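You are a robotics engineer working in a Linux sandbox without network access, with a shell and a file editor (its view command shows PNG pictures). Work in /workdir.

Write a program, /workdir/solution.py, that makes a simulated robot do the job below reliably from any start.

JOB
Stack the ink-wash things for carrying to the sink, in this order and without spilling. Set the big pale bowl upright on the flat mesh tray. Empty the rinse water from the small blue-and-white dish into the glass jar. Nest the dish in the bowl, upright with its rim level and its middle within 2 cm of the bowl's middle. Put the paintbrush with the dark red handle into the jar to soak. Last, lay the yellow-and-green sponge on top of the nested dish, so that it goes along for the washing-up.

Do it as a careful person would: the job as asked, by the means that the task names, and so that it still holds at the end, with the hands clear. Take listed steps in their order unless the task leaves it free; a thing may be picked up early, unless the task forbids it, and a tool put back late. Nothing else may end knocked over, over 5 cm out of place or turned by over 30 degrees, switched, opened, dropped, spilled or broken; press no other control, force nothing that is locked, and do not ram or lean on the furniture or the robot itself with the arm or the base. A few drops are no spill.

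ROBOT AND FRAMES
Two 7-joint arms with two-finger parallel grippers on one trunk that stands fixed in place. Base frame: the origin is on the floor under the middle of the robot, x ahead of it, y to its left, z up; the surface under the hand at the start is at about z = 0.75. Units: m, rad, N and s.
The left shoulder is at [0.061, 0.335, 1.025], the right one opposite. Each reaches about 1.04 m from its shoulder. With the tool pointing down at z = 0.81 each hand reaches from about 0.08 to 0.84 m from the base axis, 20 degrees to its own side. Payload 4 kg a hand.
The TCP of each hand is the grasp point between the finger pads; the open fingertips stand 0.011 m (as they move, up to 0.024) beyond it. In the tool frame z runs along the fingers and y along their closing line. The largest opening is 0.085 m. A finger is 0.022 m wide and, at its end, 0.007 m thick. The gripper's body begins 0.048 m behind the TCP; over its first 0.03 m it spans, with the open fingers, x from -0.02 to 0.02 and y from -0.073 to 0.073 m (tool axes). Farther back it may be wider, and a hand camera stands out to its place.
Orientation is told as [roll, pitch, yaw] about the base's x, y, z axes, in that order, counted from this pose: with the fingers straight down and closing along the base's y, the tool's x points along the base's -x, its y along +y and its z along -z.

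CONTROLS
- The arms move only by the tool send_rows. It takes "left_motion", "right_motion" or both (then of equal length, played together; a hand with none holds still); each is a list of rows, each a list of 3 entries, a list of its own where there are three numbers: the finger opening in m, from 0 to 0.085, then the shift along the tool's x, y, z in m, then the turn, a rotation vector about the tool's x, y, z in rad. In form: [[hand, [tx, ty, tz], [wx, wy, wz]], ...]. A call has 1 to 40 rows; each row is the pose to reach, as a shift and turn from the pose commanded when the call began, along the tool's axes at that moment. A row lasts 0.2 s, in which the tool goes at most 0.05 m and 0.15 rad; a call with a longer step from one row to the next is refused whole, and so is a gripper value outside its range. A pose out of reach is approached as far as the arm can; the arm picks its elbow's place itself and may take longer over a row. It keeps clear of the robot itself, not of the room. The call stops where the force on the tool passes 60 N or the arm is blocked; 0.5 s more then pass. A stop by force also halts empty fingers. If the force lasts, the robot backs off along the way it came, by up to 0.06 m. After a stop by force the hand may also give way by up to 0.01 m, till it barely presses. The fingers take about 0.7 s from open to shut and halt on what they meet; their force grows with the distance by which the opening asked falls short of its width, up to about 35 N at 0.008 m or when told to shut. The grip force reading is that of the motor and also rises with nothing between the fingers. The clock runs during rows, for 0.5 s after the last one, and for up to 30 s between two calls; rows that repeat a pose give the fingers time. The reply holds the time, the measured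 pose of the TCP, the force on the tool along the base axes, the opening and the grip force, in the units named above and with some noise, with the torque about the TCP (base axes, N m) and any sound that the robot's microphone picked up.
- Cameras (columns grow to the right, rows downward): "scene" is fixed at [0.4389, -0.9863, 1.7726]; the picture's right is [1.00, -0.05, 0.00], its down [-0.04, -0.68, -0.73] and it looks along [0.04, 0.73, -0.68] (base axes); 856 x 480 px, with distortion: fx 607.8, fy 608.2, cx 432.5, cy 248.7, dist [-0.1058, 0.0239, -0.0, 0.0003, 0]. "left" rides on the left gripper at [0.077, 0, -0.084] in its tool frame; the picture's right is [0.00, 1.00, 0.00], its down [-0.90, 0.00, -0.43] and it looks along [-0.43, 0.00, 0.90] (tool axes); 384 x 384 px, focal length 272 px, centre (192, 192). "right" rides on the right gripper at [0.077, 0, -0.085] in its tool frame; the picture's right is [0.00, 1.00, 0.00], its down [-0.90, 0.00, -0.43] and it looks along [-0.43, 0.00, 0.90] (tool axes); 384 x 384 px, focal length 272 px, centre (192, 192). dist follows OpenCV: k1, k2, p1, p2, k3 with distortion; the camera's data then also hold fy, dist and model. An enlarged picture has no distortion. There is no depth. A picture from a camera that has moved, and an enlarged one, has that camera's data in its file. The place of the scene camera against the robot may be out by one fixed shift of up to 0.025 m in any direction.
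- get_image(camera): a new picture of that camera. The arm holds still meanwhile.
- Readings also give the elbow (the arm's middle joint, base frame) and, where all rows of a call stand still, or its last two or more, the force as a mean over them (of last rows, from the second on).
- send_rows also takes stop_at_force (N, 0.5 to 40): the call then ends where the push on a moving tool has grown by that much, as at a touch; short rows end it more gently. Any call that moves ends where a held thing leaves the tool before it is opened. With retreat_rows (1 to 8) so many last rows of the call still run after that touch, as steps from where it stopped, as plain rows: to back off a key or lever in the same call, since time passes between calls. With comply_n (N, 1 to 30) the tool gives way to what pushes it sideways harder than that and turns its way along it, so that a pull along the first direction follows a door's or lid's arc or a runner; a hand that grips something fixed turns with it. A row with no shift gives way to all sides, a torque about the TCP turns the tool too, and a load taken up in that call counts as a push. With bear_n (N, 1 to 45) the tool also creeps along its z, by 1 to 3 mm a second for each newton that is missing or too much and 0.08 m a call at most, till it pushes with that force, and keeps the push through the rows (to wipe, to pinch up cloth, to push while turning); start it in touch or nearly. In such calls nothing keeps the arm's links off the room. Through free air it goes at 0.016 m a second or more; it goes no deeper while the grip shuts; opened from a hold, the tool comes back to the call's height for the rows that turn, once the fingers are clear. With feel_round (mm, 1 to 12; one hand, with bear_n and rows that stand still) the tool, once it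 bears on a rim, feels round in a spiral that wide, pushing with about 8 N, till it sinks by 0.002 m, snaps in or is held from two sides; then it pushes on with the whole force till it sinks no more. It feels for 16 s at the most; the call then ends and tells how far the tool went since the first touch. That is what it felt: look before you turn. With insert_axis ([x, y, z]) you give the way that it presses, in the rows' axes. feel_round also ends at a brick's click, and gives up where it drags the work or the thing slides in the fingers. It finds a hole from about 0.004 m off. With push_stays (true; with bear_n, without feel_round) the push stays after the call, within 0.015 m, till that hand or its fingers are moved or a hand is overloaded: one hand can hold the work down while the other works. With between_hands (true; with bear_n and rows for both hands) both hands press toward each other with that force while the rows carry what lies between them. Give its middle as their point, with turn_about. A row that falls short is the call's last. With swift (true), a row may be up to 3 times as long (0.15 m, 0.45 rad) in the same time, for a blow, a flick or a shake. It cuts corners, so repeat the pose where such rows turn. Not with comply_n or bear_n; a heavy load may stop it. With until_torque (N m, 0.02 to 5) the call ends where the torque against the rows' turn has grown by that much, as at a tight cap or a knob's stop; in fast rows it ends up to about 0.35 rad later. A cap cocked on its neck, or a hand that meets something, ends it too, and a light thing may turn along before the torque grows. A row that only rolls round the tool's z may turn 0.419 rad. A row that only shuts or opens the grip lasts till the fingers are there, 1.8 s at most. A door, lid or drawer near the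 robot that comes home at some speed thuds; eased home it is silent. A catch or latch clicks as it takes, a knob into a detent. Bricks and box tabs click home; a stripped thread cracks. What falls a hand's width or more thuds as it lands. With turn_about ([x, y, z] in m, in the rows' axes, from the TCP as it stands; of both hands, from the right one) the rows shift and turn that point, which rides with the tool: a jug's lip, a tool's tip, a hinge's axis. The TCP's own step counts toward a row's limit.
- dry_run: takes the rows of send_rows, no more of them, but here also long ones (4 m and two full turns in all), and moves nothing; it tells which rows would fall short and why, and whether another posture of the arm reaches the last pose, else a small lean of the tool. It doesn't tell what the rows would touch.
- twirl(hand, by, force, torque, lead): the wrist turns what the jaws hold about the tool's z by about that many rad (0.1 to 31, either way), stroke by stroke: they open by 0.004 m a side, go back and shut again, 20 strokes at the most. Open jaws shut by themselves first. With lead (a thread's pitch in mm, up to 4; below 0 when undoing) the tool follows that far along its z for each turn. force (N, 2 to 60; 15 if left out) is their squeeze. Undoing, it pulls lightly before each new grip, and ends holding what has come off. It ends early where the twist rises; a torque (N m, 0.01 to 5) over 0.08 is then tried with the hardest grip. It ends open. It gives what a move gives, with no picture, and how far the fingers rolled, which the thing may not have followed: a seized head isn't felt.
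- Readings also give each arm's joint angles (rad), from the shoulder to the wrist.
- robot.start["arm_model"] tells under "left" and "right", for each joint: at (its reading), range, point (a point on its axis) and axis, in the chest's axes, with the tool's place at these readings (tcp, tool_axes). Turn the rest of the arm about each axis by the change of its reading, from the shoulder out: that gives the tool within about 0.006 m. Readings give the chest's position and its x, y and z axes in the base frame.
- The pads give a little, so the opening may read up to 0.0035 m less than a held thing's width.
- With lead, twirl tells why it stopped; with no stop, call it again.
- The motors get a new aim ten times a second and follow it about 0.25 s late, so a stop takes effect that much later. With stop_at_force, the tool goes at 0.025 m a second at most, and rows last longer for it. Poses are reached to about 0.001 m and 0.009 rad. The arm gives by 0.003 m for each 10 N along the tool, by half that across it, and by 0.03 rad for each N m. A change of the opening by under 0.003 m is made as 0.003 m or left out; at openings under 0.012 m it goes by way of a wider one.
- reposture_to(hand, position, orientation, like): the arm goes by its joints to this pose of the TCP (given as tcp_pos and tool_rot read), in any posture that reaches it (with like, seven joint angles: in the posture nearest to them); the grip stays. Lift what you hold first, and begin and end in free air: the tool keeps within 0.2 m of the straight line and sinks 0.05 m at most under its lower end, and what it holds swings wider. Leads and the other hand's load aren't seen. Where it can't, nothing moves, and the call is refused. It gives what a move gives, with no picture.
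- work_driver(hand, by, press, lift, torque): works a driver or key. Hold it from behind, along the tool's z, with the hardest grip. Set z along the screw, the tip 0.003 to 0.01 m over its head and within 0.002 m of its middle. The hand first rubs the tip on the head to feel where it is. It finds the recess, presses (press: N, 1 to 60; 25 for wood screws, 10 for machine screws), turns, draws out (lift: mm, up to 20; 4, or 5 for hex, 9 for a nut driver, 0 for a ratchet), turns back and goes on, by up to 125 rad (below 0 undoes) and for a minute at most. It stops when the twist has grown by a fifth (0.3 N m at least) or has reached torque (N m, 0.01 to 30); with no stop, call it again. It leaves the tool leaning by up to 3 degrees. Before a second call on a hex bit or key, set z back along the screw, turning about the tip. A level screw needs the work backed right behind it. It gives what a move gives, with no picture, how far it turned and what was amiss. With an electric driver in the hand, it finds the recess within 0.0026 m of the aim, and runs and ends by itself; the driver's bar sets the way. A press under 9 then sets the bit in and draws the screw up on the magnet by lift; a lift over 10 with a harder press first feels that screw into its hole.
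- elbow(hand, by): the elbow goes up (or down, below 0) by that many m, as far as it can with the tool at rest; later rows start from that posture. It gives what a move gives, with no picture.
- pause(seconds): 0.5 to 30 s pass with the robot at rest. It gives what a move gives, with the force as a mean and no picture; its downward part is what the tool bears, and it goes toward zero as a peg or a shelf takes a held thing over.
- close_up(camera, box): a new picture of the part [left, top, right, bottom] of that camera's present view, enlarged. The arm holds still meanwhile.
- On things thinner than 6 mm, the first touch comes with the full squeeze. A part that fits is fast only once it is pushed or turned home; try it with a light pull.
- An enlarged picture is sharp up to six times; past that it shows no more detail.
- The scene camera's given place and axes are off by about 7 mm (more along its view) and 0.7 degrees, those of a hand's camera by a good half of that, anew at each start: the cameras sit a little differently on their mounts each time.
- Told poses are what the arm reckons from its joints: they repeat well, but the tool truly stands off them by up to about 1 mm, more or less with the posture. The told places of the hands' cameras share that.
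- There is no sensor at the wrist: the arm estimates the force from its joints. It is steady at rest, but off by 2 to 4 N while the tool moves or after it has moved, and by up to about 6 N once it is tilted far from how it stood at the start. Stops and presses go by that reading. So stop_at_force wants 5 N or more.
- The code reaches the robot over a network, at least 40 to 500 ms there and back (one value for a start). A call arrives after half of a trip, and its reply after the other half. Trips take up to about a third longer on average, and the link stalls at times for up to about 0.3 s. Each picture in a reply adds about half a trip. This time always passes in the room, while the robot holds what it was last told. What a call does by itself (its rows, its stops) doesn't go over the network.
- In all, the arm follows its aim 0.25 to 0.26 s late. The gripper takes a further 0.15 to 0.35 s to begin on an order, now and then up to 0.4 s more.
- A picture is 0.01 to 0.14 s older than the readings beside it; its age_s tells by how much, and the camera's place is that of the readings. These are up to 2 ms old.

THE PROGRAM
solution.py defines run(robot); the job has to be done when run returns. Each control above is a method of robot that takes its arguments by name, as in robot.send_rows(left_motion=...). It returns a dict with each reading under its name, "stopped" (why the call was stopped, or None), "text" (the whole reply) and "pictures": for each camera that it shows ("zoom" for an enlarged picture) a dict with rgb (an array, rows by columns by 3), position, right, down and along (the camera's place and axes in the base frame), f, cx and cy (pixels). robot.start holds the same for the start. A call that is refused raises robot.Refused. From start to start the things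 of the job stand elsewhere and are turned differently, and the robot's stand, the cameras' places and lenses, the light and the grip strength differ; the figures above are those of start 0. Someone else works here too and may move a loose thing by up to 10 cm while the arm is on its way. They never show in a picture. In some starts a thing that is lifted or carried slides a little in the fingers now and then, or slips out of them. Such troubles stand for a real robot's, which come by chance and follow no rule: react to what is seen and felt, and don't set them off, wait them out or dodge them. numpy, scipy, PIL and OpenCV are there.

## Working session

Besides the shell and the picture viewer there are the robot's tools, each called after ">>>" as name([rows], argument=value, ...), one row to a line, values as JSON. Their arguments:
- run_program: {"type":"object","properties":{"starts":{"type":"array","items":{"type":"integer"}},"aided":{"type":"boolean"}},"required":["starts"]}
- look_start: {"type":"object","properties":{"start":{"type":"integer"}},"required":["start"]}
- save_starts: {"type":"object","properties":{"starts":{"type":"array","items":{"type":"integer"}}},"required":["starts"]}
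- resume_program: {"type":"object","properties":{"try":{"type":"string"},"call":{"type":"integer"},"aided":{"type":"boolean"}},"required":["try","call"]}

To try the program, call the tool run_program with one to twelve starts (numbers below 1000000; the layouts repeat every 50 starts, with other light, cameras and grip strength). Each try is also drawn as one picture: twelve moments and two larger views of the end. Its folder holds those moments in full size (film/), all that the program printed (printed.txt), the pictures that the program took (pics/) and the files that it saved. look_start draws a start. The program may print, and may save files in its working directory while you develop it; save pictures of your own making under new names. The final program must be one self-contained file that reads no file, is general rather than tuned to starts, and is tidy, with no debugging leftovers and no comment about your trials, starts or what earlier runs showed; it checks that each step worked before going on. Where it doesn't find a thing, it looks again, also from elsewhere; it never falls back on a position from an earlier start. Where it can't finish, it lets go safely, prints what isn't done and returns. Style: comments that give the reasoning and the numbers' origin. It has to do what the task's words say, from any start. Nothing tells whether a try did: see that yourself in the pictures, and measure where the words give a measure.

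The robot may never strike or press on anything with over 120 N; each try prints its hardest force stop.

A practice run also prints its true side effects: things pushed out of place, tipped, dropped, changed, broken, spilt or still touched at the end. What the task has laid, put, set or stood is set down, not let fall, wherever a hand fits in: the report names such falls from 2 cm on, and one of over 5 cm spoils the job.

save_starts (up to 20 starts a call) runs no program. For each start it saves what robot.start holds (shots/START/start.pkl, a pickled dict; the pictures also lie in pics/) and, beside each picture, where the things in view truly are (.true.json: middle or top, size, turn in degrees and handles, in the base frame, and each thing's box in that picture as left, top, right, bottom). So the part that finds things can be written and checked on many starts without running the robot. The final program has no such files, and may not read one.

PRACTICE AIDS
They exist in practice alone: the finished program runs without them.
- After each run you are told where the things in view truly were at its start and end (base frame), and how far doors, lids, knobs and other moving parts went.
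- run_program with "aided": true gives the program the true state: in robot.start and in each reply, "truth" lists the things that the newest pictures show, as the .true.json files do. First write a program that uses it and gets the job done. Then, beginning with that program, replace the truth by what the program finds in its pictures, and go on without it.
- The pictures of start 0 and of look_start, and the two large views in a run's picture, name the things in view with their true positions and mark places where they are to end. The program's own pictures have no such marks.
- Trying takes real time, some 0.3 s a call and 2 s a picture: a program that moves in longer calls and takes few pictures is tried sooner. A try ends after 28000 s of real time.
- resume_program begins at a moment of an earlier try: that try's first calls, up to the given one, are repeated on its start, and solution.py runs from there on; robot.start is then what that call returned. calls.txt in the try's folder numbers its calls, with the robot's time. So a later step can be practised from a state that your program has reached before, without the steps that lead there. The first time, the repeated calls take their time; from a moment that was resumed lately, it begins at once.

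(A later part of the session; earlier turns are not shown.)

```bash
    exact: bool             # whether the cue peaks sharply enough to measure by


def ring(radius, count, cue, gap, exact=True):
    normals = np.array([heading(a) for a in turns(count)])
    return [Stretch(radius * normals, normals, np.cross(Z, normals), cue, gap, exact)]


def line(start, end, count, normal, cue, gap, exact=True):
    tangent = np.subtract(end, start) / np.linalg.norm(np.subtract(end, start))
    return [Stretch(np.linspace(start, end, count), np.tile(normal, (count, 1)),
                    np.tile(tangent, (count, 1)), cue, gap, exact)]


def rectangle(length, width, corner, cue, gap):
    a, b = length / 2, width / 2
    return [stretch for s in (1, -1) for stretch in
            line((corner - a, s * b, 0), (a - corner, s * b, 0), 18, s * Y, cue, gap)
            + line((s * a, corner - b, 0), (s * a, b - corner, 0), 12, s * X, cue, gap)]


@dataclass(eq=False)
class Shape:
    """How a thing looks. Its frame lies in the middle of its outline, with z up."""
    name: str
    outline: list
    slack: float              # how far a true edge may lie off the ideal one
    hull: np.ndarray = None   # corners of a convex body that holds it
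    height: float = 0.0       # of the outline above what the thing stands on
    floors: tuple = (TABLE,)  # what it may stand on during the job
    yaws: tuple = (0.0,)      # the turns to try in a search


BOWL_INSIDE = TABLE + TRAY_HEIGHT + BOWL_FLOOR
HANDLE_END, HANDLE_NECK = -BRUSH_LENGTH / 2, HANDLE_LENGTH - BRUSH_LENGTH / 2

# Bowl and dish are out of round by 1 mm and 0.5 mm. Blur makes them look 0.5 mm wider in radius,
# and the sponge 2 mm wider all round.
BOWL = Shape("bowl", ring(BOWL_RADIUS + 0.0005, 72, pale_edge, 0.001), 0.002,
             revolved(BOWL_PROFILE), BOWL_HEIGHT, (TABLE, TABLE + TRAY_HEIGHT))
DISH = Shape("dish", ring(DISH_RADIUS + 0.0005, 72, china_edge, 0.0007)
             + ring(DISH_RADIUS - 0.006, 24, pale_face, 0.001, exact=False), 0.0012,
             revolved(DISH_PROFILE), DISH_HEIGHT, (TABLE, BOWL_INSIDE))
JAR = Shape("jar", ring(JAR_RIM, 72, dark_line, 0.0025), 0.001,
            revolved([(JAR_RADIUS, 0), (JAR_RADIUS, -JAR_HEIGHT)]), JAR_HEIGHT - 0.001)
TRAY = Shape("tray", rectangle(TRAY_LENGTH, TRAY_WIDTH, 0.006, steel_line, 0.003), 0.0015,
             box((-0.5, 0.5), (-0.5, 0.5), (-1, 0)) * (TRAY_LENGTH, TRAY_WIDTH, TRAY_HEIGHT),
             TRAY_HEIGHT - 0.001, yaws=turns(72)[:36])
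SPONGE = Shape("sponge", rectangle(SPONGE_LENGTH + 0.004, SPONGE_WIDTH + 0.004, 0.01, green_edge,
                                   0.001), 0.0025,
               box((-0.5, 0.5), (-0.5, 0.5), (-0.94, 0.06))
               * (SPONGE_LENGTH, SPONGE_WIDTH, SPONGE_HEIGHT),
               0.94 * SPONGE_HEIGHT, (TABLE, BOWL_INSIDE + DISH_HEIGHT), turns(72)[:36])
# The brush's x points to the bristles: the handle, its two ends, then ferrule and bristles.
BRUSH = Shape("brush",
              line((HANDLE_END + 0.005) * X, (HANDLE_NECK - 0.005) * X, 28, Y, red_line, 0.007)
              + line((HANDLE_END, -0.001, 0), (HANDLE_END, 0.001, 0), 3, -X, red_edge, 0.002)
              + line((HANDLE_NECK, -0.001, 0), (HANDLE_NECK, 0.001, 0), 3, X, red_edge, 0.002)
              + line((HANDLE_NECK + 0.006) * X, (BRUSH_LENGTH / 2 - 0.005) * X, 12, Y, any_line,
                     0.010, exact=False), 0.0015,
              box(np.linspace(-0.5, 0.5, 9) * BRUSH_LENGTH, (-0.006, 0.006), (-0.004, 0.004)),
              HANDLE_RADIUS, yaws=turns(90))
# The black pads of the open fingers as their own camera sees them, in the tool frame.
PADS = Shape("pads", [
    stretch for y in (0.0426, -0.0426) for stretch in
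    line((-0.004, y, 0.011), (0.007, y, 0.011), 20, Z, black_edge, 0.001)
    + line((0.0135, y, 0.002), (0.0135, y, -0.012), 10, X, black_edge, 0.0015)
    + line((-0.0101, y, 0.004), (-0.0101, y, -0.012), 10, -X, black_edge, 0.0015)], 0.0006)


def search(view, shape, area, z):
    """Up to three likely level poses of a shape at height z with its middle in `area`."""
    step = 0.002
    border = int(np.linalg.norm(shape.hull[:, :2], axis=1).max() / step) + 3
    grid = plan_grid(np.add(area, step * border * np.array([-1, 1, -1, 1])), z, step)
    colours, seen = view.sample(grid)
    seen = cv2.erode(seen.astype(np.uint8), np.ones((5, 5), np.uint8)).astype(np.float32)
    rows, columns = seen.shape[0] - 2 * border, seen.shape[1] - 2 * border
    answers = {}

    def answer(stretch, normal):
        """The cue at every cell, for outlines that face this way (to the nearest 15 degrees)."""
        key = stretch.cue, round(bearing(normal) / (np.pi / 12)) % 24
        if key not in answers:
            dx, dy, _ = heading(key[1] * np.pi / 12) * max(stretch.gap, 0.003) / step
            inside, outside = (
                cv2.warpAffine(colours, np.float32([[1, 0, s * dy], [0, 1, s * dx]]),
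                               seen.shape[::-1], borderMode=cv2.BORDER_REPLICATE) for s in (1, -1))
            cue = np.clip(stretch.cue(inside, colours, outside), -0.3, 1)
            # A line may pass between two cells; each takes on most of its neighbours' answer.
            answers[key] = seen * (0.7 * cv2.dilate(cue, np.ones((3, 3), np.uint8)) + 0.3 * cue)
        return answers[key]

    best, best_yaw = np.zeros((2, rows, columns), np.float32)
    points = sum(len(stretch.points) for stretch in shape.outline)
    for yaw in shape.yaws:
        total, shown = np.zeros((2, rows, columns), np.float32)
        axes = turn(yaw * Z)
        for stretch in shape.outline:
            cells = np.round(stretch.points @ axes.T / step).astype(int) + border
            for (i, j, _), normal in zip(cells, stretch.normals @ axes.T):
                total += answer(stretch, normal)[i:i + rows, j:j + columns]
                shown += seen[i:i + rows, j:j + columns]
        score = total / (0.75 * shown + 0.25 * points)     # a hidden part counts a little against
        best_yaw[score > best] = yaw
        best = np.maximum(best, score)
    poses = []
    while len(poses) < 3 and best.max() > 0.3:
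        i, j = np.unravel_index(best.argmax(), best.shape)
        poses.append(level(grid[i + border, j + border], best_yaw[i, j]))
        cv2.circle(best, (int(j), int(i)), int(0.025 / step), 0, -1)
    return poses


@dataclass
class Sighting:
    pose: Pose
    match: float      # the share of the outline in view that looks as it should
    shown: float      # the share of the outline that is in view

    @property
    def worth(self):
        return self.match * (0.4 + 0.6 * self.shown)


def trace(view, stretch, pose, reach):
    """Look along each normal, up to `reach` either way, for where the cue peaks. Gives the
    peaks' offsets, their strengths, and which points are in view."""
    pixel = view.pixel_size(pose.p)
    step = min(0.0005, pixel / 2)
    gap = int(round(max(stretch.gap, 1.2 * pixel) / step))
    span = int(reach / step) + 1
    offsets = step * np.arange(-span - gap, span + gap + 1)
    points = stretch.points[:, None] + offsets[:, None] * stretch.normals[:, None]
    sideways = stretch.tangents[:, None] * min(0.001, pixel)
    samples = [view.sample(pose(points + side * sideways)) for side in (-1, 0, 1)]
    colours, seen = sum(colours for colours, _ in samples) / 3, samples[1][1]
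    cue = stretch.cue(colours[:, :-2 * gap], colours[:, gap:-gap], colours[:, 2 * gap:])
    usable = seen[:, :-2 * gap] & seen[:, 2 * gap:]
    cue, offsets = np.where(usable, cue, -1), offsets[gap:-gap]
    # Of two like peaks the nearer wins; its place is the middle of its upper part.
    peak = (cue * (1 - 0.3 * (offsets / reach) ** 2)).argmax(1)
    strength = cue[np.arange(len(cue)), peak]
    close = np.abs(np.arange(len(offsets)) - peak[:, None]) <= gap + 1
    weight = np.maximum(cue - 0.6 * strength[:, None], 1e-6) * close
    return weight @ offsets / weight.sum(1), strength, usable[:, span]


# How far a fit may expect a pose to differ from its guess: along x, y, z, and turned about them.
# One view tells little of height and tilt; two views from different places tell all.
ONE_VIEW = np.array([0.02, 0.02, 0.004, 0, 0, 0.3])
TWO_VIEWS = np.array([0.02, 0.02, 0.02, 0.2, 0.2, 0.3])
IN_PLACE = np.array([0.005, 0.005, 0, 0, 0, 0.03])


def fit(views, shape, guess, freedom, reaches=(0.007, 0.004, 0.003)):
    """Move a guessed pose till the shape's outline lies on the edges in the views."""
    free = freedom > 0
    scaled = np.zeros(free.sum())

    def pose_at(values):
        step = np.zeros(6)
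        step[free] = values * freedom[free]
        return guess.nudged(step)

    for reach in reaches:
        pose, edges = pose_at(scaled), []
        for view, stretch in itertools.product(views, shape.outline):
            offset, strength, seen = trace(view, stretch, pose, reach)
            use = seen & (strength > 0.3)
            if stretch.exact and use.any():
                points = stretch.points[use]
                found = view.project(pose(points + offset[use, None] * stretch.normals[use]))
                along = view.project(pose(points + 0.001 * stretch.tangents[use]))
                along = along - view.project(pose(points))
                across = along[:, ::-1] * (1, -1) / (np.linalg.norm(along, axis=1)[:, None] + 1e-9)
                weight = np.minimum(strength[use], 1) * view.pixel_size(pose.p) / shape.slack
                edges.append((view, points, found, across * weight[:, None]))

        def misfit(values):
            pose = pose_at(values)
            gaps = [((view.project(pose(points)) - found) * across).sum(1)
                    for view, points, found, across in edges]
            return np.concatenate(gaps + [values / 2])

        scaled = least_squares(misfit, scaled, loss="cauchy", max_nfev=15).x

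    pose, good, shown = pose_at(scaled), [], []
    for view, stretch in itertools.product(views, shape.outline):
        offset, strength, seen = trace(view, stretch, pose, 0.004)
        slack = max(shape.slack, 0.7 * view.pixel_size(pose.p)) if stretch.exact else np.inf
        good.extend(seen * np.clip(strength, 0, 1) * (np.abs(offset) < slack))
        shown.extend(seen)
    return Sighting(pose, sum(good) / max(sum(shown), 1), float(np.mean(shown)))


def best_of(sightings):
    return max(sightings, key=lambda sighting: sighting.worth, default=Sighting(None, 0.0, 0.0))


def spot(view, shape, area):
    """The best sighting of a thing that stands level somewhere in `area`."""
    return best_of(fit([view], shape, pose, ONE_VIEW) for floor in shape.floors
                   for pose in search(view, shape, area, floor + shape.height))
EOF
cat > src/c_motion.py <<'EOF'


# ------------------------------------------------------------------------------------------------
# Room to move: the arm's joints, and what stands on the table
# ------------------------------------------------------------------------------------------------
def arm_posture(side, tool):
    """The seven joint angles for a pose of the tool, with the elbow up."""
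    span = tool(-WRIST * Z) - SHOULDER[side]
    length, way, fingers = np.linalg.norm(span), bearing(span), tool.R[:, 2]

    def corner(a, b):
        return np.arccos(np.clip((a * a + length ** 2 - b * b) / (2 * a * length), -1, 1))

    def angle(a, b, about):
        return np.arctan2(np.linalg.det([a, b, about]), a @ b)

    upper = np.arcsin(span[2] / length) + corner(UPPER_ARM, FOREARM)
    lower = np.arcsin(span[2] / length) - corner(FOREARM, UPPER_ARM)
    forearm = np.cos(lower) * heading(way) + np.sin(lower) * Z
    hinge = np.cross(forearm, fingers)
    sense = 1 if side == "left" else -1       # the arms' turning joints count opposite ways
    return np.array([-sense * way, np.pi / 2 - upper, 0, upper - lower,
                     sense * angle(heading(way + np.pi / 2), hinge, forearm),
                     np.arccos(np.clip(forearm @ fingers, -1, 1)),
                     sense * angle(hinge, -tool.R[:, 1], fingers)])


def strain(side, tool):
    """How awkward a pose is for the arm: 0 well inside its range, about 1 at an end of it, and
    far more beyond. Each margin is divided by as much of it as is comfortable."""
    joints, wrist = arm_posture(side, tool), tool(-WRIST * Z)
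    length = np.linalg.norm(wrist - SHOULDER[side])
    margins = np.array([
        (UPPER_ARM + FOREARM - 0.002 - length) / 0.05,
        (length - 0.25) / 0.08,                       # the elbow bends by 2.53 at most
        (joints[1] + 0.5) / 0.7,                      # an upright upper arm lets the shoulder spin
        (joints[5] - 0.1) / 0.6,                      # a straight wrist does the same to the hand
        (2.0 - joints[5]) / 0.3,
        (2.4 - abs(joints[4])) / 0.9,
        (2.9 - abs(joints[6])) / 1.0,
        (min(apart(point, post) for point in (wrist, tool.p)      # the trunk and the arms' feet
             for post in (ORIGIN, *SHOULDER.values())) - 0.13) / 0.08])
    return (np.maximum(1 - margins, 0) ** 2).sum() + 30 * np.maximum(-margins, 0).sum()


# Bottles and boxes stand along the table's far edge, and a higher table on the robot's right.
CLUTTER = [box((0.97, 1.2), (-1, 1), (0.90,)), box((0.45, 1.2), (-1, -0.48), (0.88,))]
# Cards, pens and a sketchbook up to 0.021 thick lie about. Whatever travels passes over them.
CRUISE = TABLE + 0.03


class Terrain:
    """A map of the heights of the things that the hand must not touch."""
    CELL = 0.005

    def __init__(self, hulls):
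        self.tops = {0: np.zeros((240, 400), np.float32)}     # by how far the things are widened
        for hull in sorted(CLUTTER + hulls, key=lambda hull: hull[:, 2].max()):
            corners = cv2.convexHull(self.cells(hull)[:, ::-1].astype(np.int32))
            cv2.fillConvexPoly(self.tops[0], corners, float(hull[:, 2].max()))

    def cells(self, points):
        cells = np.round((points[:, :2] - (0, -1)) / self.CELL).astype(int)
        return np.clip(cells, 0, np.subtract(self.tops[0].shape, 1))

    def depth(self, points, margin):
        """How far the points have to rise to pass everything within `margin` of them."""
        if margin not in self.tops:
            size = 2 * round(margin / self.CELL) + 1
            disc = cv2.getStructuringElement(cv2.MORPH_ELLIPSE, (size, size))
            self.tops[margin] = cv2.dilate(self.tops[0], disc)
        tops = self.tops[margin][tuple(self.cells(points).T)]
        return (tops + min(margin, 0.015) - points[:, 2]).max()

    def crowding(self, points):
        """A cost on the scale of `strain` for coming near things."""
        return sum(cost * (self.depth(points, margin) > 0)
                   for margin, cost in ((0.005, 4), (0.015, 1.5), (0.03, 0.5), (0.05, 0.2)))


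# ------------------------------------------------------------------------------------------------
# Grips
# ------------------------------------------------------------------------------------------------
@dataclass(eq=False)
class Grip:
    """A way to hold a thing. In the thing's frame the fingers close along y."""
    shape: Shape
    poses: list         # of (cost, pose of the tool in the thing's frame)
    like_turns: int     # how many turns of the thing about its z serve equally well
    ready: float        # the opening on the way in and out
    shut: float         # the opening asked for to hold it
    least: float        # the opening reads more than this while it is held
    slide: tuple        # how it can shift in the fingers, as the freedom of a fit


def grip_pose(point, pitch, roll=0.0, depth=0.0):
    return Pose(np.array(point, float), tool_axes(pitch, roll)).backed_off(-depth)


# The bowl is too wide for the hand, so its wall is pinched, with the pads along the wall's slope.
BOWL_GRIP = Grip(BOWL, [
    (4 * pitch ** 2, grip_pose(s * (BOWL_RADIUS - BOWL_WALL / 2) * Y, pitch, -s * BOWL_FLARE, 0.007))
    for s in (1, -1) for pitch in (0, 0.25)],
    24, 0.035, 0.0, 0.002, (0.002, 0.002, 0.008, 0.03, 0.15, 0))
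# The dish is taken across, with its rim on the middle of the pads.
DISH_GRIP = Grip(DISH, [
    (4 * (pitch - 0.25) ** 2, grip_pose(-0.004 * Z, pitch)) for pitch in (0.1, 0.25, 0.4)],
    24, OPEN, 0.06, 0.068, (0.008, 0.001, 0.008, 0.02, 0.15, 0))
# For pouring the hand starts leaning back, so that it ends above the level and clear of the table.
POURING_GRIP = Grip(DISH, [(0, grip_pose(-0.004 * Z, 0.45))],
                    24, OPEN, 0.06, 0.068, DISH_GRIP.slide)
# The brush is pinched with the very tips, 0.055 from its end, so that the fingers stay above the
# jar. The camera on the bristles' side sees both ends of the handle. A roll lifts one fingertip
# off the table, so it is only for a brush that is otherwise out of reach.
BRUSH_GRIP = Grip(BRUSH, [
    (3 * (pitch - 0.25) ** 2 + 20 * roll ** 2 + 20 * abs(x + 0.04),
     grip_pose(x * X, pitch, roll, -0.022))
    for x in (-0.04, -0.06, -0.02) for pitch in (-0.25, 0, 0.25, 0.45)
    for roll in np.arange(-0.44, 0.45, 0.04)],
    1, 0.03, 0.0, 0.003, (0.01, 0.001, 0.002, 0, 0.15, 0.02))
# The sponge is squashed by a fifth of its width, which takes about 7 N.
SPONGE_GRIP = Grip(SPONGE, [
    (2 * (pitch - 0.2) ** 2 + 10 * roll ** 2, grip_pose((0.015 * abs(roll) - 0.006) * Z, pitch, roll))
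    for pitch in (-0.4, -0.2, 0, 0.2, 0.4, 0.55) for roll in np.arange(-0.4, 0.41, 0.1)],
    2, OPEN, 0.046, 0.0475, (0.01, 0.003, 0.008, 0.15, 0.15, 0.05))


# ------------------------------------------------------------------------------------------------
# A hand
# ------------------------------------------------------------------------------------------------
# Paces, as the longest shift and turn of a row (0.2 s).
BRISK, CAREFUL, BRIMFUL, FEELING = (0.045, 0.11), (0.025, 0.09), (0.012, 0.05), (0.004, 0.02)
TOUCH = 5     # the least stop force that the noise of the force reading allows


class Hand:
    """One arm with its gripper and camera."""

    def __init__(self, robot, side):
        self.robot, self.side = robot, side
        self.read(robot.start)
        self.asked = OPEN
        self.grip = self.in_hand = None      # how it holds a thing, and its pose in the tool frame
        self.avoid = []                      # poses that the arm has failed to reach
        picture = robot.start["pictures"][side]
        self.told_mount = self.mount = self.pose.inverse() @ told_pose(picture)
        self.table_colour = np.median(picture["rgb"], axis=(0, 1))
        self.sight = self.view(picture)      # the latest view, for the part of it that is free
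        # At rest it stands high up, in front of its own shoulder and out of the other's way.
        outward = np.sign(SHOULDER[side][1])
        self.resting = Pose(np.array([0.46, 0.47 * outward, 1.03]), tool_axes(0.1))

    def read(self, reply):
        axes = Rotation.from_euler("xyz", reply[f"{self.side}_tool_rot"]).as_matrix()
        self.pose = Pose(np.array(reply[f"{self.side}_tcp_pos"]), axes @ FINGERS_DOWN)
        self.opening = reply[f"{self.side}_opening"]
        self.joints = np.array(reply[f"{self.side}_joint angles"])

    @property
    def load(self):
        """The pose of the held thing."""
        return self.pose @ self.in_hand

    def holding_at(self, poses):
        """The poses of the tool that put the held thing at these poses."""
        return [pose @ self.in_hand.inverse() for pose in poses]

    def points(self, opening):
        """Points on the hand and its load, in the tool frame."""
        load = [self.in_hand(self.grip.shape.hull)] if self.grip else []
        return np.vstack([HAND_BODY, *finger_hulls(opening), *load])

    # Seeing

    def snap(self):
        return self.robot.get_image(camera=self.side)["pictures"][self.side]

    def view(self, picture):
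        """The view in a picture, without the fingers. The picture's own data say best where the
        tool stood, since the arm still settles a little after a move."""
        self.pose = told_pose(picture) @ self.told_mount.inverse()
        view = View(picture, self.pose @ self.mount, self.table_colour)
        for hull in finger_hulls(self.opening):
            view.hide(self.pose(hull))
        return view

    def look(self):
        """A new view. A held thing is measured in it, and then left out of it."""
        self.sight = view = self.view(self.snap())
        if self.grip:
            shape, slide = self.grip.shape, np.array(self.grip.slide)
            found = best_of(fit([view], shape, self.load.nudged(step * slide), slide,
                                (0.012, 0.006, 0.003))
                            for step in np.vstack([np.zeros(6), -np.eye(6)[[2, 4]], np.eye(6)[4]]))
            # The sponge gives too much for the opening alone to tell.
            self.check_hold(shape is SPONGE and found.match > 0.5)
            if found.match > 0.5:
                self.in_hand = self.pose.inverse() @ found.pose
            view.hide(self.load(shape.hull))
        return view

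    def calibrate(self, pictures):
        """Learn the table's colour and the camera's true place from pictures of the table."""
        self.table_colour = np.median([picture["rgb"][:192] for picture in pictures], axis=(0, 1, 2))
        # The camera sits some 4 mm off its told place. The open fingers show by how much: they
        # stay put in all pictures, while the mean blurs whatever lies behind them.
        mean = dict(pictures[0], rgb=np.mean([picture["rgb"] for picture in pictures], axis=0))
        view = View(mean, self.told_mount, self.table_colour)
        for shift in itertools.product((0, -0.006, 0.006), repeat=3):
            found = fit([view], PADS, level(shift), np.array([0.01, 0.01, 0.01, 0, 0, 0]),
                        (0.008, 0.006, 0.004, 0.002))
            if found.match > 0.75:
                self.mount = found.pose.inverse() @ self.told_mount
                return
        raise Trouble(f"the {self.side} camera does not see its fingers clearly")

    def would_see(self, tool, points):
        """The share of the points that would be in view with the tool at another pose."""
        same_view = self.sight.pose @ (tool @ self.mount).inverse()
        return self.sight.sample(same_view(points)[None])[1].mean()

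    # Choosing

    def choose(self, options, terrain, opening):
        """The index of the best option. Each is a cost and the poses that the tool has to take."""
        points, costs = self.points(opening), []
        for cost, poses in options:
            cost += max(strain(self.side, pose) for pose in poses)
            if cost < min(costs, default=np.inf):
                cost += max(terrain.crowding(pose(points))
                            + 4 * (pose(HAND_BODY)[:, 2].min() < CRUISE) for pose in poses)
                cost += 0.1 * abs(arm_posture(self.side, poses[0])[6] - self.joints[6])
                cost += 2 * sum((pose.gap_to(bad) < (0.04, 0.4)).all()
                                for pose in poses for bad in self.avoid)
            costs.append(cost)
        require(min(costs) < 20, f"the {self.side} hand cannot get there")
        return int(np.argmin(costs))

    def viewpoints(self, point, height, terrain, spread=0.0):
        """Two poses, `spread` apart, from which the camera sees a point from about that height,
        in the freest part of its picture. A load stays level; an empty hand looks straight down,
        or aslant where the arm is too short for that."""
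        if self.grip:
            ray = self.mount.R @ self.sight.pose.R.T @ self.sight.freest_ray()
            axes, slants = self.in_hand.R.T, (0,)
        else:
            axes, slants = tool_axes(0.28), (0, 0.2, 0.4)
            ray = axes.T @ -Z
        outward = heading(bearing(point - SHOULDER[self.side]))
        options = []
        for yaw, slant, extra in itertools.product(turns(24), slants, (0, 0.05)):
            R = turn(slant * np.cross(outward, Z)) @ turn(yaw * Z) @ axes
            tool = Pose(point - R @ (self.mount.p + ray * (height + extra) / -(axes @ ray)[2]), R)
            options.append((3 * slant + 10 * extra,
                            [tool.shifted(s * spread / 2 * R[:, 1]) for s in (-1, 1)]))
        return options[self.choose(options, terrain, self.asked)][1]

    # Moving

    def rows(self, poses):
        steps = [self.pose.step_to(pose) for pose in poses]
        return {f"{self.side}_motion": [[self.asked, step[:3].tolist(), step[3:].tolist()]
                                        for step in steps]}

    def check_reach(self, poses):
        """Ask the robot, before a move that must not end halfway."""
        if "fall short" in self.robot.dry_run(**self.rows(poses))["text"]:
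            self.avoid.append(poses[0])
            raise Trouble(f"the {self.side} arm would fall short")

    def check_hold(self, seen=False):
        if self.grip and self.opening < self.grip.least and not seen:
            raise Slipped(self)

    def follow(self, poses, pace, **stops):
        """Move through the poses, starting and ending gently. Says whether a touch ended it."""

        def efforts(path):
            return np.cumsum([0] + [max(*a.gap_to(b) / pace, 1e-6)
                                    for a, b in itertools.pairwise(path)])

        # Easing takes half as many rows again, so 25 rows' worth fit into a call of 40.
        goal, calls = poses[-1], int(efforts([self.pose] + poses)[-1] / 23) + 1
        for calls_left in range(calls, 0, -1):
            path = [self.pose] + poses
            effort = efforts(path)
            share = min(effort[-1] / calls_left, 25)
            u = np.linspace(0, 1, int(1.5 * share) + 3)[1:]
            marks = np.interp(share * u * u * (3 - 2 * u), effort, range(len(path)))
            stages = []
            for mark in [*marks, marks[-1]]:
                i = min(int(mark), len(path) - 2)
                stages.append(path[i].nudged((mark - i) * path[i].step_to(path[i + 1])))
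            reply = self.robot.send_rows(**self.rows(stages), **stops)
            self.read(reply)
            if reply["stopped"]:
                if self.grip:
                    self.look()
                require(stops, f"the {self.side} hand was stopped: {reply['stopped']}")
                return True
            poses = poses[int(marks[-1]):] or [goal]
        if (self.pose.gap_to(goal) > (0.008, 0.05)).any():
            self.avoid.append(goal)
            raise Trouble(f"the {self.side} arm fell short")
        return False

    def travel(self, goal, terrain, pace=BRISK):
        """Go to a pose, over whatever is in the way but no higher. A level load stays level."""
        pivot = self.in_hand if self.grip else level(ORIGIN)
        start, end = self.pose @ pivot, goal @ pivot
        change = end.R @ start.R.T
        yaw = np.arctan2(change[1, 0] - change[0, 1], change[0, 0] + change[1, 1])
        lean = turn_vector(turn(-yaw * Z) @ change)
        # The hand turns the short or the long way round, as its last joint allows, and may bend
        # its way toward the middle of the arm's range.
        middle = (start.p + end.p) / 2 - SHOULDER[self.side]
        inward = 0.5 * heading(bearing(middle)) - at_height(middle, 0)
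        routes = []
        for way, bend in itertools.product((yaw, yaw - 2 * np.pi * np.sign(yaw)), (0, 0.3, 0.7)):
            route = [Pose(start.p + u * (end.p - start.p) + 4 * u * (1 - u) * bend * inward,
                          turn(u * way * Z) @ turn(u * lean) @ start.R) @ pivot.inverse()
                     for u in np.linspace(0, 1, 31)]
            cost = max(strain(self.side, pose) for pose in route) + bend + 0.1 * abs(way)
            routes.append((cost, route))
        route = min(routes, key=lambda option: option[0])[1]
        # A load is kept low, in case it slips; an empty hand can afford a wider berth.
        points = self.points(max(self.asked, self.opening))
        need = np.array([max(terrain.depth(pose(points), 0.03 if self.grip else 0.06),
                             CRUISE - pose(points)[:, 2].min(), 0) for pose in route])
        order = np.arange(len(route))
        lift = (need - 0.02 * np.abs(order - order[:, None])).max(1)
        self.follow([pose.shifted(up * Z) for pose, up in zip(route, lift)] + [goal], pace)

    def swing_to(self, pose):
        """Go by the joints to a pose high above the table, into the posture that `strain` reckons
        with. Rows let the shoulder and the last joint wind up toward their ends."""
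        self.read(self.robot.reposture_to(
            hand=self.side, position=pose.p.tolist(), like=arm_posture(self.side, pose).tolist(),
            orientation=Rotation.from_matrix(pose.R @ FINGERS_DOWN).as_euler("xyz").tolist()))

    def rest(self, terrain):
        if self.pose.gap_to(self.resting)[0] > 0.02:
            self.travel(self.resting, terrain)
            if np.abs(self.joints - arm_posture(self.side, self.pose)).max() > 1:
                self.swing_to(self.resting)

    def set_fingers(self, opening):
        self.asked = opening
        self.read(self.robot.send_rows(**self.rows([self.pose] * 3)))

    def let_go(self):
        grip, self.grip = self.grip, None
        self.set_fingers(grip.ready)
        self.follow([self.pose.backed_off(0.06)], CAREFUL)
        self.asked = OPEN


class Slipped(Trouble):
    def __init__(self, hand):
        super().__init__(f"the {hand.grip.shape.name} is not in the {hand.side} hand")
        self.hand = hand
EOF
cat > src/d_job.py <<'EOF'


# ------------------------------------------------------------------------------------------------
# Ways into the jar, in a frame at the middle of its rim
# ------------------------------------------------------------------------------------------------
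def pouring_pose(tilt):
    """The pose of the dish, tipped toward +x. Water clings to its wall and drips off up to 0.02
    behind the lip, so the lip starts 0.01 past the jar's middle. It is as low as it can be with
    the dish 0.007 from the middle of the jar's rim."""
    rim = np.array([JAR_RIM * heading(a) for a in turns(72)])
    wall = np.vstack([np.linspace(a, b, 8) for a, b in itertools.pairwise(DISH_PROFILE)])
    ahead = np.interp(tilt, (0.9, 1.5), (0.01, 0))
    for height in np.arange(0.04, 0.007, -0.0005):
        dish = Pose(np.array([ahead, 0, height]), turn(tilt * Y)) @ level(-DISH_RADIUS * X)
        x, y, z = dish.inverse()(rim).T
        if np.hypot(np.hypot(x, y)[:, None] - wall[:, 0], z[:, None] - wall[:, 1]).min() < 0.007:
            break
    return dish


# The dish's wall flares, so it is past the level, and drains, well before a tilt of 1.8.
POURING = [pouring_pose(tilt) for tilt in np.linspace(0, 1.8, 19)]


def brush_pose(tip_x, tip_z, slope):
    return Pose(np.array([tip_x, 0, tip_z]), turn(slope * Y)) @ level(-BRUSH_LENGTH / 2 * X)


# The brush waits 0.09 past the jar, where the camera has the rim in view. Its tip goes in at the
# middle and then toward the far wall, while the handle stays 0.005 off the rim. Let go there, it
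# only has to lean over from 65 to 57 degrees, where the jar's width stops it.
DIPPING = [brush_pose(x, z, np.radians(65)) for x, z in
           ((0.09, 0.025), (0, 0.025), (0, -0.005), (0.02, JAR_FLOOR + 0.004 - JAR_HEIGHT))]
SOAKING = brush_pose(0.031, JAR_FLOOR + 0.002 - JAR_HEIGHT, np.radians(57))


# ------------------------------------------------------------------------------------------------
# The job
# ------------------------------------------------------------------------------------------------
# Points of the table that each hand looks at when it doesn't know where a thing is. From 0.4
# above, a picture covers at least 0.17 round each; together they cover what the arm can reach.
LOOKOUTS = {"left": ((0.40, 0.12), (0.40, 0.42), (0.42, -0.08), (0.60, 0.25), (0.45, 0.60)),
            "right": ((0.40, -0.22), (0.70, -0.22), (0.36, -0.38), (0.40, 0.02), (0.80, -0.05),
                      (0.62, -0.38), (0.88, -0.30), (0.55, 0.20))}
HIGH, CLOSE = 0.40, 0.23      # heights of the camera for finding and for measuring
MOVED = 0.12                  # how far a thing may have been moved, with a little to spare
TRIES = 5


class Job:
    def __init__(self, robot):
        self.robot = robot
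        self.left, self.right = Hand(robot, "left"), Hand(robot, "right")
        self.places = {}      # the last known poses of the things that are not in a hand
        self.former = {}      # where each thing was first picked up
        self.steps = {"set the bowl on the tray": self.set_bowl,
                      "empty the dish into the jar": self.empty_dish,
                      "nest the dish in the bowl": self.nest_dish,
                      "put the brush into the jar": self.soak_brush,
                      "lay the sponge on the dish": self.lay_sponge}
        self.done = dict.fromkeys(self.steps.values(), False)
        self.surveyed = []

    def terrain(self, without=None):
        """The things on the table, but for those at the place where the hand has its work."""
        return Terrain([pose(shape.hull) for shape, pose in self.places.items()
                        if without is None or apart(pose.p, without.p) > 0.045])

    # Finding things

    def mask(self, view, shape):
        """Leave out the jar, whose rim is much like the dish's, and the bowl over the tray."""
        other = {DISH: JAR, TRAY: BOWL}.get(shape)
        if other in self.places:
            view.hide(self.places[other](other.hull))
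        return view

    def look_down(self, hand, point):
        """Bring the camera high over a point of the table."""
        terrain = self.terrain()
        hand.travel(hand.viewpoints(at_height(point, TABLE), HIGH, terrain)[0], terrain,
                    CAREFUL if hand.grip else BRISK)

    def survey(self):
        """Get the arms into good postures, calibrate their cameras and find the things roughly."""
        for hand, shapes in ((self.left, (BOWL, TRAY)), (self.right, (JAR, DISH, BRUSH, SPONGE))):
            if hand in self.surveyed:
                continue
            hand.swing_to(hand.resting)
            pictures = [self.robot.start["pictures"][hand.side]]
            for point in LOOKOUTS[hand.side][:2]:
                self.look_down(hand, point)
                pictures.append(hand.snap())
            hand.calibrate(pictures)
            views = [hand.view(picture) for picture in pictures]
            for shape in shapes:
                found = best_of(spot(self.mask(view, shape), shape, around(view.pose.p, 0.3))
                                for view in views[1:])
                if found.worth > 0.7:
                    self.places[shape] = found.pose
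            self.surveyed.append(hand)
            hand.rest(self.terrain())
        if JAR not in self.places:       # it is the one tall thing that a hand could run into
            self.locate(self.right, JAR)

    def guesses(self, hand, shape):
        """Places at which to look for a thing closely, the likeliest first."""
        lookouts = LOOKOUTS[hand.side]
        if shape in self.places:
            lookouts = (self.places[shape].p, *lookouts)
            yield self.places[shape].p
        for point in lookouts:
            self.look_down(hand, point)
            found = spot(self.mask(hand.look(), shape), shape, around(point, 0.25))
            if found.worth > 0.45:
                yield found.pose.p

    def locate(self, hand, shape):
        """Find a thing and measure its pose from two places 0.08 apart. Gives the two views."""
        (self.right if hand is self.left else self.left).rest(self.terrain())
        pace = BRIMFUL if hand.grip else BRISK
        for guess in self.guesses(hand, shape):
            for _ in range(3):
                terrain = self.terrain()
                first, second = hand.viewpoints(guess, CLOSE, terrain, 0.08)
                hand.travel(first, terrain, pace)
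                views = [self.mask(hand.look(), shape)]
                found = spot(views[0], shape, around(guess, MOVED))
                if found.worth < 0.4:
                    break
                centred, guess = apart(found.pose.p, guess) < 0.03, found.pose.p
                if centred:
                    hand.follow([second], pace)
                    views.append(self.mask(hand.look(), shape))
                    found = fit(views, shape, found.pose, TWO_VIEWS, (0.012, 0.007, 0.004, 0.003))
                    if found.match > 0.65 and found.shown > 0.4:
                        self.places[shape] = found.pose
                        return views
                elif found.worth > 0.6:
                    self.places[shape] = found.pose
        raise Trouble(f"the {shape.name} is not to be found")

    def confirm(self, view, shape):
        """Whether a thing is still where it was; if so, its place is refined by this view."""
        place = self.places[shape]
        found = fit([view], shape, place, IN_PLACE, (0.005, 0.003))
        there = found.match > 0.5 and found.shown > 0.1 and apart(found.pose.p, place.p) < 0.006
        if there:
            self.places[shape] = found.pose
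        return there

    # Taking and putting

    def take(self, hand, grip):
        """Find a thing, grip it and lift it a little."""
        if hand.grip:
            return
        shape = grip.shape
        self.locate(hand, shape)
        place = self.places[shape]
        ways = [(cost, place @ level(ORIGIN, yaw), pose)
                for yaw in turns(grip.like_turns) for cost, pose in grip.poses]
        options = [(cost, [(frame @ pose).backed_off(0.05), frame @ pose])
                   for cost, frame, pose in ways]
        _, self.places[shape], pose = ways[hand.choose(options, self.terrain(place), grip.ready)]
        hand.asked = grip.ready
        hand.travel((self.places[shape] @ pose).backed_off(0.05), self.terrain())
        require(self.confirm(hand.look(), shape), f"the {shape.name} is no longer where it was")

        tool = self.places[shape] @ pose
        if shape is BRUSH:
            # The tips have to be right on the table. They go the last of the way nearly shut,
            # since they reach further as they close, and then lean on it by 1 mm (3 N).
            hand.follow([tool.backed_off(0.006)], FEELING, stop_at_force=TOUCH)
            hand.set_fingers(0.014)
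            hand.follow([hand.pose.shifted(-0.012 * Z)], FEELING, stop_at_force=TOUCH)
            hand.follow([hand.pose.shifted(-0.001 * Z)], FEELING)
        else:
            hand.follow([tool], FEELING, stop_at_force=TOUCH + 3)
        require(hand.pose.gap_to(tool)[0] < 0.008, f"something is in the way of the {shape.name}")
        hand.set_fingers(grip.shut)
        require(hand.opening > grip.least, f"the fingers missed the {shape.name}")
        place = self.places.pop(shape)
        self.former.setdefault(shape, place)
        hand.grip, hand.in_hand = grip, hand.pose.inverse() @ place
        hand.follow([hand.pose.shifted(0.03 * Z)], BRIMFUL)
        hand.look()

    def bring(self, hand, target, poses, pace=CAREFUL):
        """Carry the held thing to a target, and check there that the target hasn't been moved.
        `poses` are those that the thing is to take, from the one in which it waits on, in a frame
        on the table under the target. That frame may be turned at will. Gives the poses in the
        base frame."""
        outline = np.vstack([stretch.points for stretch in target.outline])
        for _ in range(3):
            place = self.places[target]
            options = []
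            for yaw in turns(24):
                frame = level(at_height(place.p, TABLE), yaw)
                tools = hand.holding_at([frame @ pose for pose in poses[::len(poses) // 6 + 1]])
                unseen = max(0.3 - hand.would_see(tools[0], place(outline)), 0)
                options.append((10 * unseen, tools))
            index = hand.choose(options, self.terrain(place), hand.opening)
            hand.travel(options[index][1][0], self.terrain(), pace)
            if self.confirm(hand.look(), target):
                frame = level(at_height(self.places[target].p, TABLE), turns(24)[index])
                return [frame @ pose for pose in poses]
            self.locate(hand, target)
        raise Trouble(f"the {target.name} is not where it was seen")

    def set_down(self, hand, place):
        """Lower the held thing till it stands at `place`, and let it go. The touch has to come at
        the right height, or it is on the wrong thing. A touch that comes early may be the force
        reading's noise, so it has to come twice."""
        shape = hand.grip.shape
        over = Pose(at_height(place.p, max(hand.load.p[2], place.p[2] + 0.01)), place.R)
        hand.follow(hand.holding_at([over]), BRIMFUL)
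        for _ in range(2):
            goal = hand.holding_at([place.shifted(-0.008 * Z)])
            require(hand.follow(goal, FEELING, stop_at_force=TOUCH),
                    f"there is nothing under the {shape.name}")
            if hand.load.p[2] - place.p[2] < 0.006:
                self.places[shape] = place
                hand.let_go()
                return
        raise Trouble(f"something is in the way of the {shape.name}")

    def set_on(self, hand, support, floor, wait):
        """Set the held thing on the middle of another. `floor` is how high above the table it
        will stand, and `wait` how much higher it is held for the last look."""
        pose = level((floor + hand.grip.shape.height) * Z)
        self.set_down(hand, self.bring(hand, support, [pose.shifted(wait * Z), pose])[1])

    def set_aside(self, hand, middle):
        """Set the held thing on the table near `middle`, where a thing stood before; so there is
        room for it, unless another has been moved there."""
        z = TABLE + hand.grip.shape.height
        places = [(20 * shift, level(at_height(middle + shift * heading(way), z), yaw))
                  for shift, count in ((0, 1), (0.03, 6), (0.09, 6)) for way in turns(count)
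                  for yaw in turns(24)]
        options = [(cost, hand.holding_at([place.shifted(0.03 * Z), place]))
                   for cost, place in places]
        index = hand.choose(options, self.terrain(), hand.grip.ready)
        hand.travel(options[index][1][0], self.terrain(), CAREFUL)
        hand.look()
        self.set_down(hand, places[index][1])

    def take_with_left(self, grip):
        """Get a thing into the left hand, with the right hand's help if it lies too far off."""
        place = self.places.get(grip.shape)
        near = place and place.p[1] > -0.15 and apart(place.p, SHOULDER["left"]) < 0.7
        if not self.left.grip and (self.right.grip or not near):
            self.take(self.right, grip)
            self.set_aside(self.right, self.former[BOWL].p if BOWL in self.former else place.p)
        self.take(self.left, grip)

    # Checking

    def inspect_stack(self):
        """Look at the bowl and at what lies in it, and note which steps that shows to be done.
        The pictures give heights to about 2 mm and tilts to about a degree."""
        views = self.locate(self.left, BOWL)
        bowl = self.places[BOWL]
        on_tray = TABLE + TRAY_HEIGHT + BOWL_HEIGHT
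        self.done[self.set_bowl] = bowl.tilt < 0.06 and abs(bowl.p[2] - on_tray) < 0.005

        def lies_on(shape, floor, off_middle, tilt):
            z = bowl.p[2] - BOWL_HEIGHT + floor + shape.height
            found = best_of(fit(views, shape, pose, TWO_VIEWS, (0.012, 0.007, 0.004, 0.003))
                            for pose in search(views[0], shape, around(bowl.p, 0.05), z))
            if found.worth < 0.55:
                return False
            self.places[shape] = found.pose
            return (apart(found.pose.p, bowl.p) < off_middle and found.pose.tilt < tilt
                    and abs(found.pose.p[2] - z) < 0.007)

        # The sponge hides the dish, but it only lies at that height if the dish is under it.
        covered = lies_on(SPONGE, BOWL_FLOOR + DISH_HEIGHT, 0.02, 0.15)
        self.done[self.lay_sponge] = covered
        if not covered and not (SPONGE in self.places and apart(self.places[SPONGE].p, bowl.p) < 0.06):
            self.done[self.nest_dish] = lies_on(DISH, BOWL_FLOOR, 0.015, 0.08)

    def inspect_jar(self):
        """Look at the jar, and note whether the brush leans in it, toward whichever side."""
        views = self.locate(self.right, JAR)
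        rim = at_height(self.places[JAR].p, TABLE + JAR_HEIGHT)
        found = best_of(fit(views, BRUSH, level(rim, yaw) @ SOAKING,
                            np.array([0.005, 0.005, 0.005, 0, 0.1, 0.1]), (0.012, 0.007, 0.004))
                        for yaw in turns(18))
        self.done[self.soak_brush] = found.worth > 0.45 and apart(found.pose.p, rim) < JAR_RIM
        if self.done[self.soak_brush]:
            self.places[BRUSH] = found.pose

    # The steps

    def set_bowl(self):
        self.survey()
        if BOWL not in self.former or TRAY not in self.places:
            self.locate(self.left, TRAY)
        self.take(self.left, BOWL_GRIP)
        self.set_on(self.left, TRAY, TRAY_HEIGHT, 0.02)
        self.inspect_stack()

    def empty_dish(self):
        hand = self.right
        if not hand.grip:
            self.locate(hand, JAR)
        self.take(hand, POURING_GRIP)
        poses = self.bring(hand, JAR, [pose.shifted(JAR_HEIGHT * Z) for pose in POURING], BRIMFUL)
        hand.check_reach(hand.holding_at(poses))
        reached = 0
        try:
            # The dish is measured after each third of the tilt, in case it slides in the fingers.
            for end in (6, 12, 18):
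                hand.follow(hand.holding_at(poses[reached:end + 1]), BRIMFUL)
                reached = end
                hand.look()
            hand.read(self.robot.pause(seconds=2))      # for the last drops
            self.done[self.empty_dish] = hand.load.tilt > 1.6
        finally:
            if hand.opening > POURING_GRIP.least:
                hand.follow(hand.holding_at(poses[reached::-1]), CAREFUL)
        hand.look()

    def nest_dish(self):
        self.take_with_left(DISH_GRIP)
        # It waits with its foot 0.015 above the bowl's rim.
        self.set_on(self.left, BOWL, BOWL_INSIDE - TABLE, BOWL_HEIGHT - BOWL_FLOOR + 0.015)
        self.inspect_stack()

    def soak_brush(self):
        hand = self.right
        if not hand.grip:
            self.inspect_jar()       # a brush that slipped from the fingers may have fallen in
            if self.done[self.soak_brush]:
                return
        self.take(hand, BRUSH_GRIP)
        poses = self.bring(hand, JAR, [pose.shifted(JAR_HEIGHT * Z) for pose in DIPPING])
        hand.check_reach(hand.holding_at(poses))
        hand.follow(hand.holding_at(poses[1:2]), CAREFUL)
        hand.look()
        hand.follow(hand.holding_at(poses[1:]), FEELING, stop_at_force=TOUCH)
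        there = self.confirm(hand.look(), JAR)
        require(there and hand.load.gap_to(poses[-1])[0] < 0.015, "the brush is not in the jar")
        self.places[BRUSH] = hand.load
        hand.let_go()
        self.inspect_jar()

    def lay_sponge(self):
        self.take_with_left(SPONGE_GRIP)
        self.set_on(self.left, BOWL, BOWL_INSIDE + DISH_HEIGHT - TABLE,
                    BOWL_HEIGHT - BOWL_FLOOR - DISH_HEIGHT + 0.015)
        self.inspect_stack()

    # Trouble

    def recover(self, trouble):
        """Note where a lost thing has probably landed, and get the hands clear."""
        if isinstance(trouble, Slipped):
            hand, shape = trouble.hand, trouble.hand.grip.shape
            self.places[shape] = level(at_height(hand.load.p, TABLE + shape.height))
            hand.grip = None
        for hand in (self.left, self.right):
            if hand.grip:
                rise = max(TABLE + JAR_HEIGHT + 0.015 - hand.load(hand.grip.shape.hull)[:, 2].min(), 0)
                hand.follow([hand.pose.shifted(rise * Z)], BRIMFUL)
                hand.look()
            elif hand.pose.p[2] < 0.95:
                hand.set_fingers(max(hand.asked, 0.03))
                hand.follow([hand.pose.backed_off(0.05)], CAREFUL)
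                hand.asked = OPEN

    def attempt(self, action):
        """Do something; after trouble, get clear so that it can be tried again."""
        trouble = None
        for _ in range(3):
            try:
                self.recover(trouble) if trouble else action()
                return
            except (Trouble, self.robot.Refused) as error:
                print(f"Trouble: {error}")
                trouble = error

    def put_back(self, hand):
        if hand.grip:
            self.set_aside(hand, self.former[hand.grip.shape].p)
        hand.rest(self.terrain())

    def run(self):
        """Do the first step that isn't done, till all are done or one has failed too often."""
        tries = dict.fromkeys(self.done, 0)
        while step := next((step for step in self.done if not self.done[step]), None):
            tries[step] += 1
            if tries[step] > TRIES:
                break
            self.attempt(step)
        for hand in (self.left, self.right) * 2:
            self.attempt(lambda: self.put_back(hand))
        undone = [name for name, step in self.steps.items() if not self.done[step]]
        print("Not done: " + "; ".join(undone) if undone else "All done.")


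def run(robot):
    Job(robot).run()
EOF
cat > dev/tail.py <<'EOF'


# ======================= development logging (not part of the final program) =======================
import pickle as _pk, time as _time, traceback as _tb, builtins as _bi
_LOG=[]; _TRUTH={}; _F=open('dev.txt','w'); _ST={'t':0,'depth':0,'calls':0}
_NM={'bowl':'water bowl','tray':'mesh tray','dish':'ink dish','jar':'water jar','brush':'wash brush','sponge':'sponge'}
np.set_printoptions(precision=3,suppress=True,linewidth=200)
def _p(*a):
    _bi.print(f"[{_ST['t']:6.1f} c{_ST['calls']:3d}]"+' '*_ST['depth'],*a,file=_F,flush=True)
def print(*a):
    _p('PRINT',*a); _bi.print(f"{_ST['t']:.0f}s",*a)
class _Proxy:
    def __init__(s,r):
        s._r=r; s.start=r.start; s.Refused=r.Refused; s._upd(r.start); s.last=r.start
        for c in('left','right'): _LOG.append(dict(tag='start',cam=c,pic=r.start['pictures'][c],truth=dict(_TRUTH),fits=[]))
    def _upd(s,rep):
        for t in rep.get('truth') or []:
            if 'centre' in t and t['name'] in _NM.values():
                o=_TRUTH.get(t['name'])
                t=dict(t,at=len(_LOG)); _TRUTH[t['name']]=t
    def __getattr__(s,name):
        def call(**kw):
            _ST['calls']+=1
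            try: rep=getattr(s._r,name)(**kw)
            except s._r.Refused as e:
                _p('REFUSED',name,str(e)[:300]); raise
            if 't' in rep: _ST['t']=rep['t']
            if name=='get_image':
                s._upd(rep); _LOG.append(dict(tag=f"{len(_LOG)} t{_ST['t']:.0f}",cam=kw['camera'],pic=rep['pictures'][kw['camera']],truth=dict(_TRUTH),fits=[]))
            elif name=='dry_run': _p('dry',rep['text'][:200])
            else:
                h=kw.get('hand') or ('left' if 'left_motion' in kw else 'right')
                extra=[l[:230] for l in rep['text'].split('\n') if not l.startswith(('left_','right_','chest','t:','left joints','right joints'))]
                _p(name,h,len(kw.get(h+'_motion',[])),np.array(rep[h+'_tcp_pos']),'J',np.round(rep[h+'_joint angles'],2),'op',rep[h+'_opening'],'F',rep[h+'_wrist_force'],*extra)
            return rep
        return call
def _err(shape,pose):
    t=_TRUTH.get(_NM.get(shape.name))
    if not t or pose is None: return ''
    half={'bowl':0.0255,'dish':0.0135,'jar':0.0465,'tray':0.0075,'sponge':0.014,'brush':0}[shape.name]
    return f"err {np.round(1000*(pose(-half*Z)-t['centre']),1)} true tilt {t.get('tilt')}"+('' if t['at']>=len(_LOG)-2 else ' (stale)')
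def _wrap(cls,name,after=None,show=True):
    f=getattr(cls,name)
    def g(self,*a,**k):
        if show: _p('>',name,*[getattr(x,'side',None) or getattr(x,'name',None) or getattr(getattr(x,'shape',None),'name','') for x in a])
        _ST['depth']+=show
        try: r=f(self,*a,**k)
        finally: _ST['depth']-=show
        if after: after(self,r,*a)
        return r
    setattr(cls,name,g)
_fit=fit
def fit(views,shape,guess,freedom,*a):
    r=_fit(views,shape,guess,freedom,*a); r.shape=shape; r.views=views
    if freedom is IN_PLACE or (freedom is TWO_VIEWS and r.worth>0.3) or shape is PADS: _note('confirm' if freedom is IN_PLACE else 'fit',r)
    return r
def _note(what,r):
    if r.pose is None: _p(what,'nothing'); return
    _p(f"#{len(_LOG)-1}",what,r.shape.name,f"m{r.match:.2f} s{r.shown:.2f}",r.pose.p,f"tilt {np.degrees(r.pose.tilt):.1f}",_err(r.shape,r.pose))
    for v in r.views:
        if hasattr(v,'idx'):
            _LOG[v.idx]['fits'].append((what,r.shape.name,r.match,r.pose.p,r.pose.R)); _LOG[v.idx]['free']=np.packbits(v.free)
_best=best_of
def best_of(s):
    s=list(s); r=_best(s)
    if not getattr(r,'noted',0): _note('best',r); r.noted=1
    return r
def _view(self,v,picture):
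    for i,e in enumerate(_LOG):
        if e['pic'] is picture: v.idx=i; e['view']=(v.pose.p,v.pose.R,self.table_colour); e['opening']=self.opening; e['tool']=(self.pose.p,self.pose.R); e['free']=np.packbits(v.free)
_wrap(Hand,'view',_view,False)
def _chosen(self,i,options,terrain,opening):
    c,P=options[i]; _p('chose',i,'of',len(options),f"cost {c:.2f} strain",np.array([strain(self.side,p) for p in P]),'crowd',[float(terrain.crowding(p(self.points(opening)))) for p in P],'J',np.round(arm_posture(self.side,P[-1]),2))
_wrap(Hand,'choose',_chosen,False)
for _n in 'survey locate take bring set_down set_aside inspect_stack inspect_jar set_bowl empty_dish nest_dish soak_brush lay_sponge recover'.split(): _wrap(Job,_n)
_run=run
def run(robot):
    t0=_time.process_time()
    try: _run(_Proxy(robot))
    except Exception:
        _p(_tb.format_exc()); raise
    finally:
        _p('cpu',_time.process_time()-t0); _pk.dump(_LOG,open('log.pkl','wb'))
EOF
cat > build.sh <<'EOF'
#!/bin/bash
# ./build.sh [dev]
cd /workdir
cat src/a_head.py src/b_vision.py src/c_motion.py src/d_job.py > dev/plain.py
if [ "$1" = dev ]; then cat dev/plain.py dev/tail.py > solution.py; else cp dev/plain.py solution.py; fi
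python -c "import ast,sys; ast.parse(open('solution.py').read())" && wc -l solution.py
EOF
chmod +x build.sh && ./build.sh dev && cd /tmp && python - <<'EOF'
import time,pickle,sys
sys.path.insert(0,'/workdir/dev')
t=time.time()
from plain import *
print('import',time.time()-t)
for s in (0,3):
    S=pickle.load(open(f'/workdir/shots/{s}/start.pkl','rb'))
    class R: start=S
    for h in('left','right'):
        H=Hand(R,h); print(h,np.round(arm_posture(h,H.pose),2),H.joints,strain(h,H.pose),np.round(arm_posture(h,H.resting),2),strain(h,H.resting),H.mount.p)
print([np.round(p(DISH_RADIUS*X),4).tolist() for p in POURING[::2]])
print(SOAKING.p)
EOF
```

```text
1365 solution.py
import 0.7705380916595459
left [0.53 0.33 0.   1.3  0.   1.52 2.61] [ 0.241  0.365 -0.44   1.285  0.152  1.525  2.48 ] 0.5050330544399452 [-0.36  0.23  0.    1.65 -0.04  1.16  0.38] 0.0 [ 0.0773  0.0006 -0.0845]
right [0.51 0.   0.   1.36 0.   1.77 2.63] [0.522 0.    0.021 1.365 0.    1.775 2.639] 0.6813092600825783 [-0.36  0.23  0.    1.65 -0.04  1.16  0.38] 0.0 [ 0.07691511 -0.000254   -0.08457696]
left [0.68 0.2  0.   1.32 0.   1.63 2.46] [ 0.712  0.195  0.045  1.316 -0.009  1.63   2.473] 0.3148062820602876 [-0.36  0.23  0.    1.65 -0.04  1.16  0.38] 0.0 [ 0.0773 -0.0007 -0.0847]
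right [ 0.1  -0.03  0.    1.34  0.    1.83  3.04] [ 1.82  -0.363  1.147  1.365  0.351  1.911  2.56 ] 5.738545795272689 [-0.36  0.23  0.    1.65 -0.04  1.16  0.38] 0.0 [ 0.07680145  0.0003696  -0.0845    ]
[[0.01, 0.0, 0.0335], [0.01, 0.0, 0.0275], [0.01, 0.0, 0.021], [0.01, 0.0, 0.015], [0.01, 0.0, 0.0095], [0.0083, 0.0, 0.0075], [0.005, 0.0, 0.0075], [0.0017, 0.0, 0.0075], [0.0, 0.0, 0.0075], [0.0, 0.0, 0.0075]]
[-0.02074071  0.         -0.0093263 ]
```

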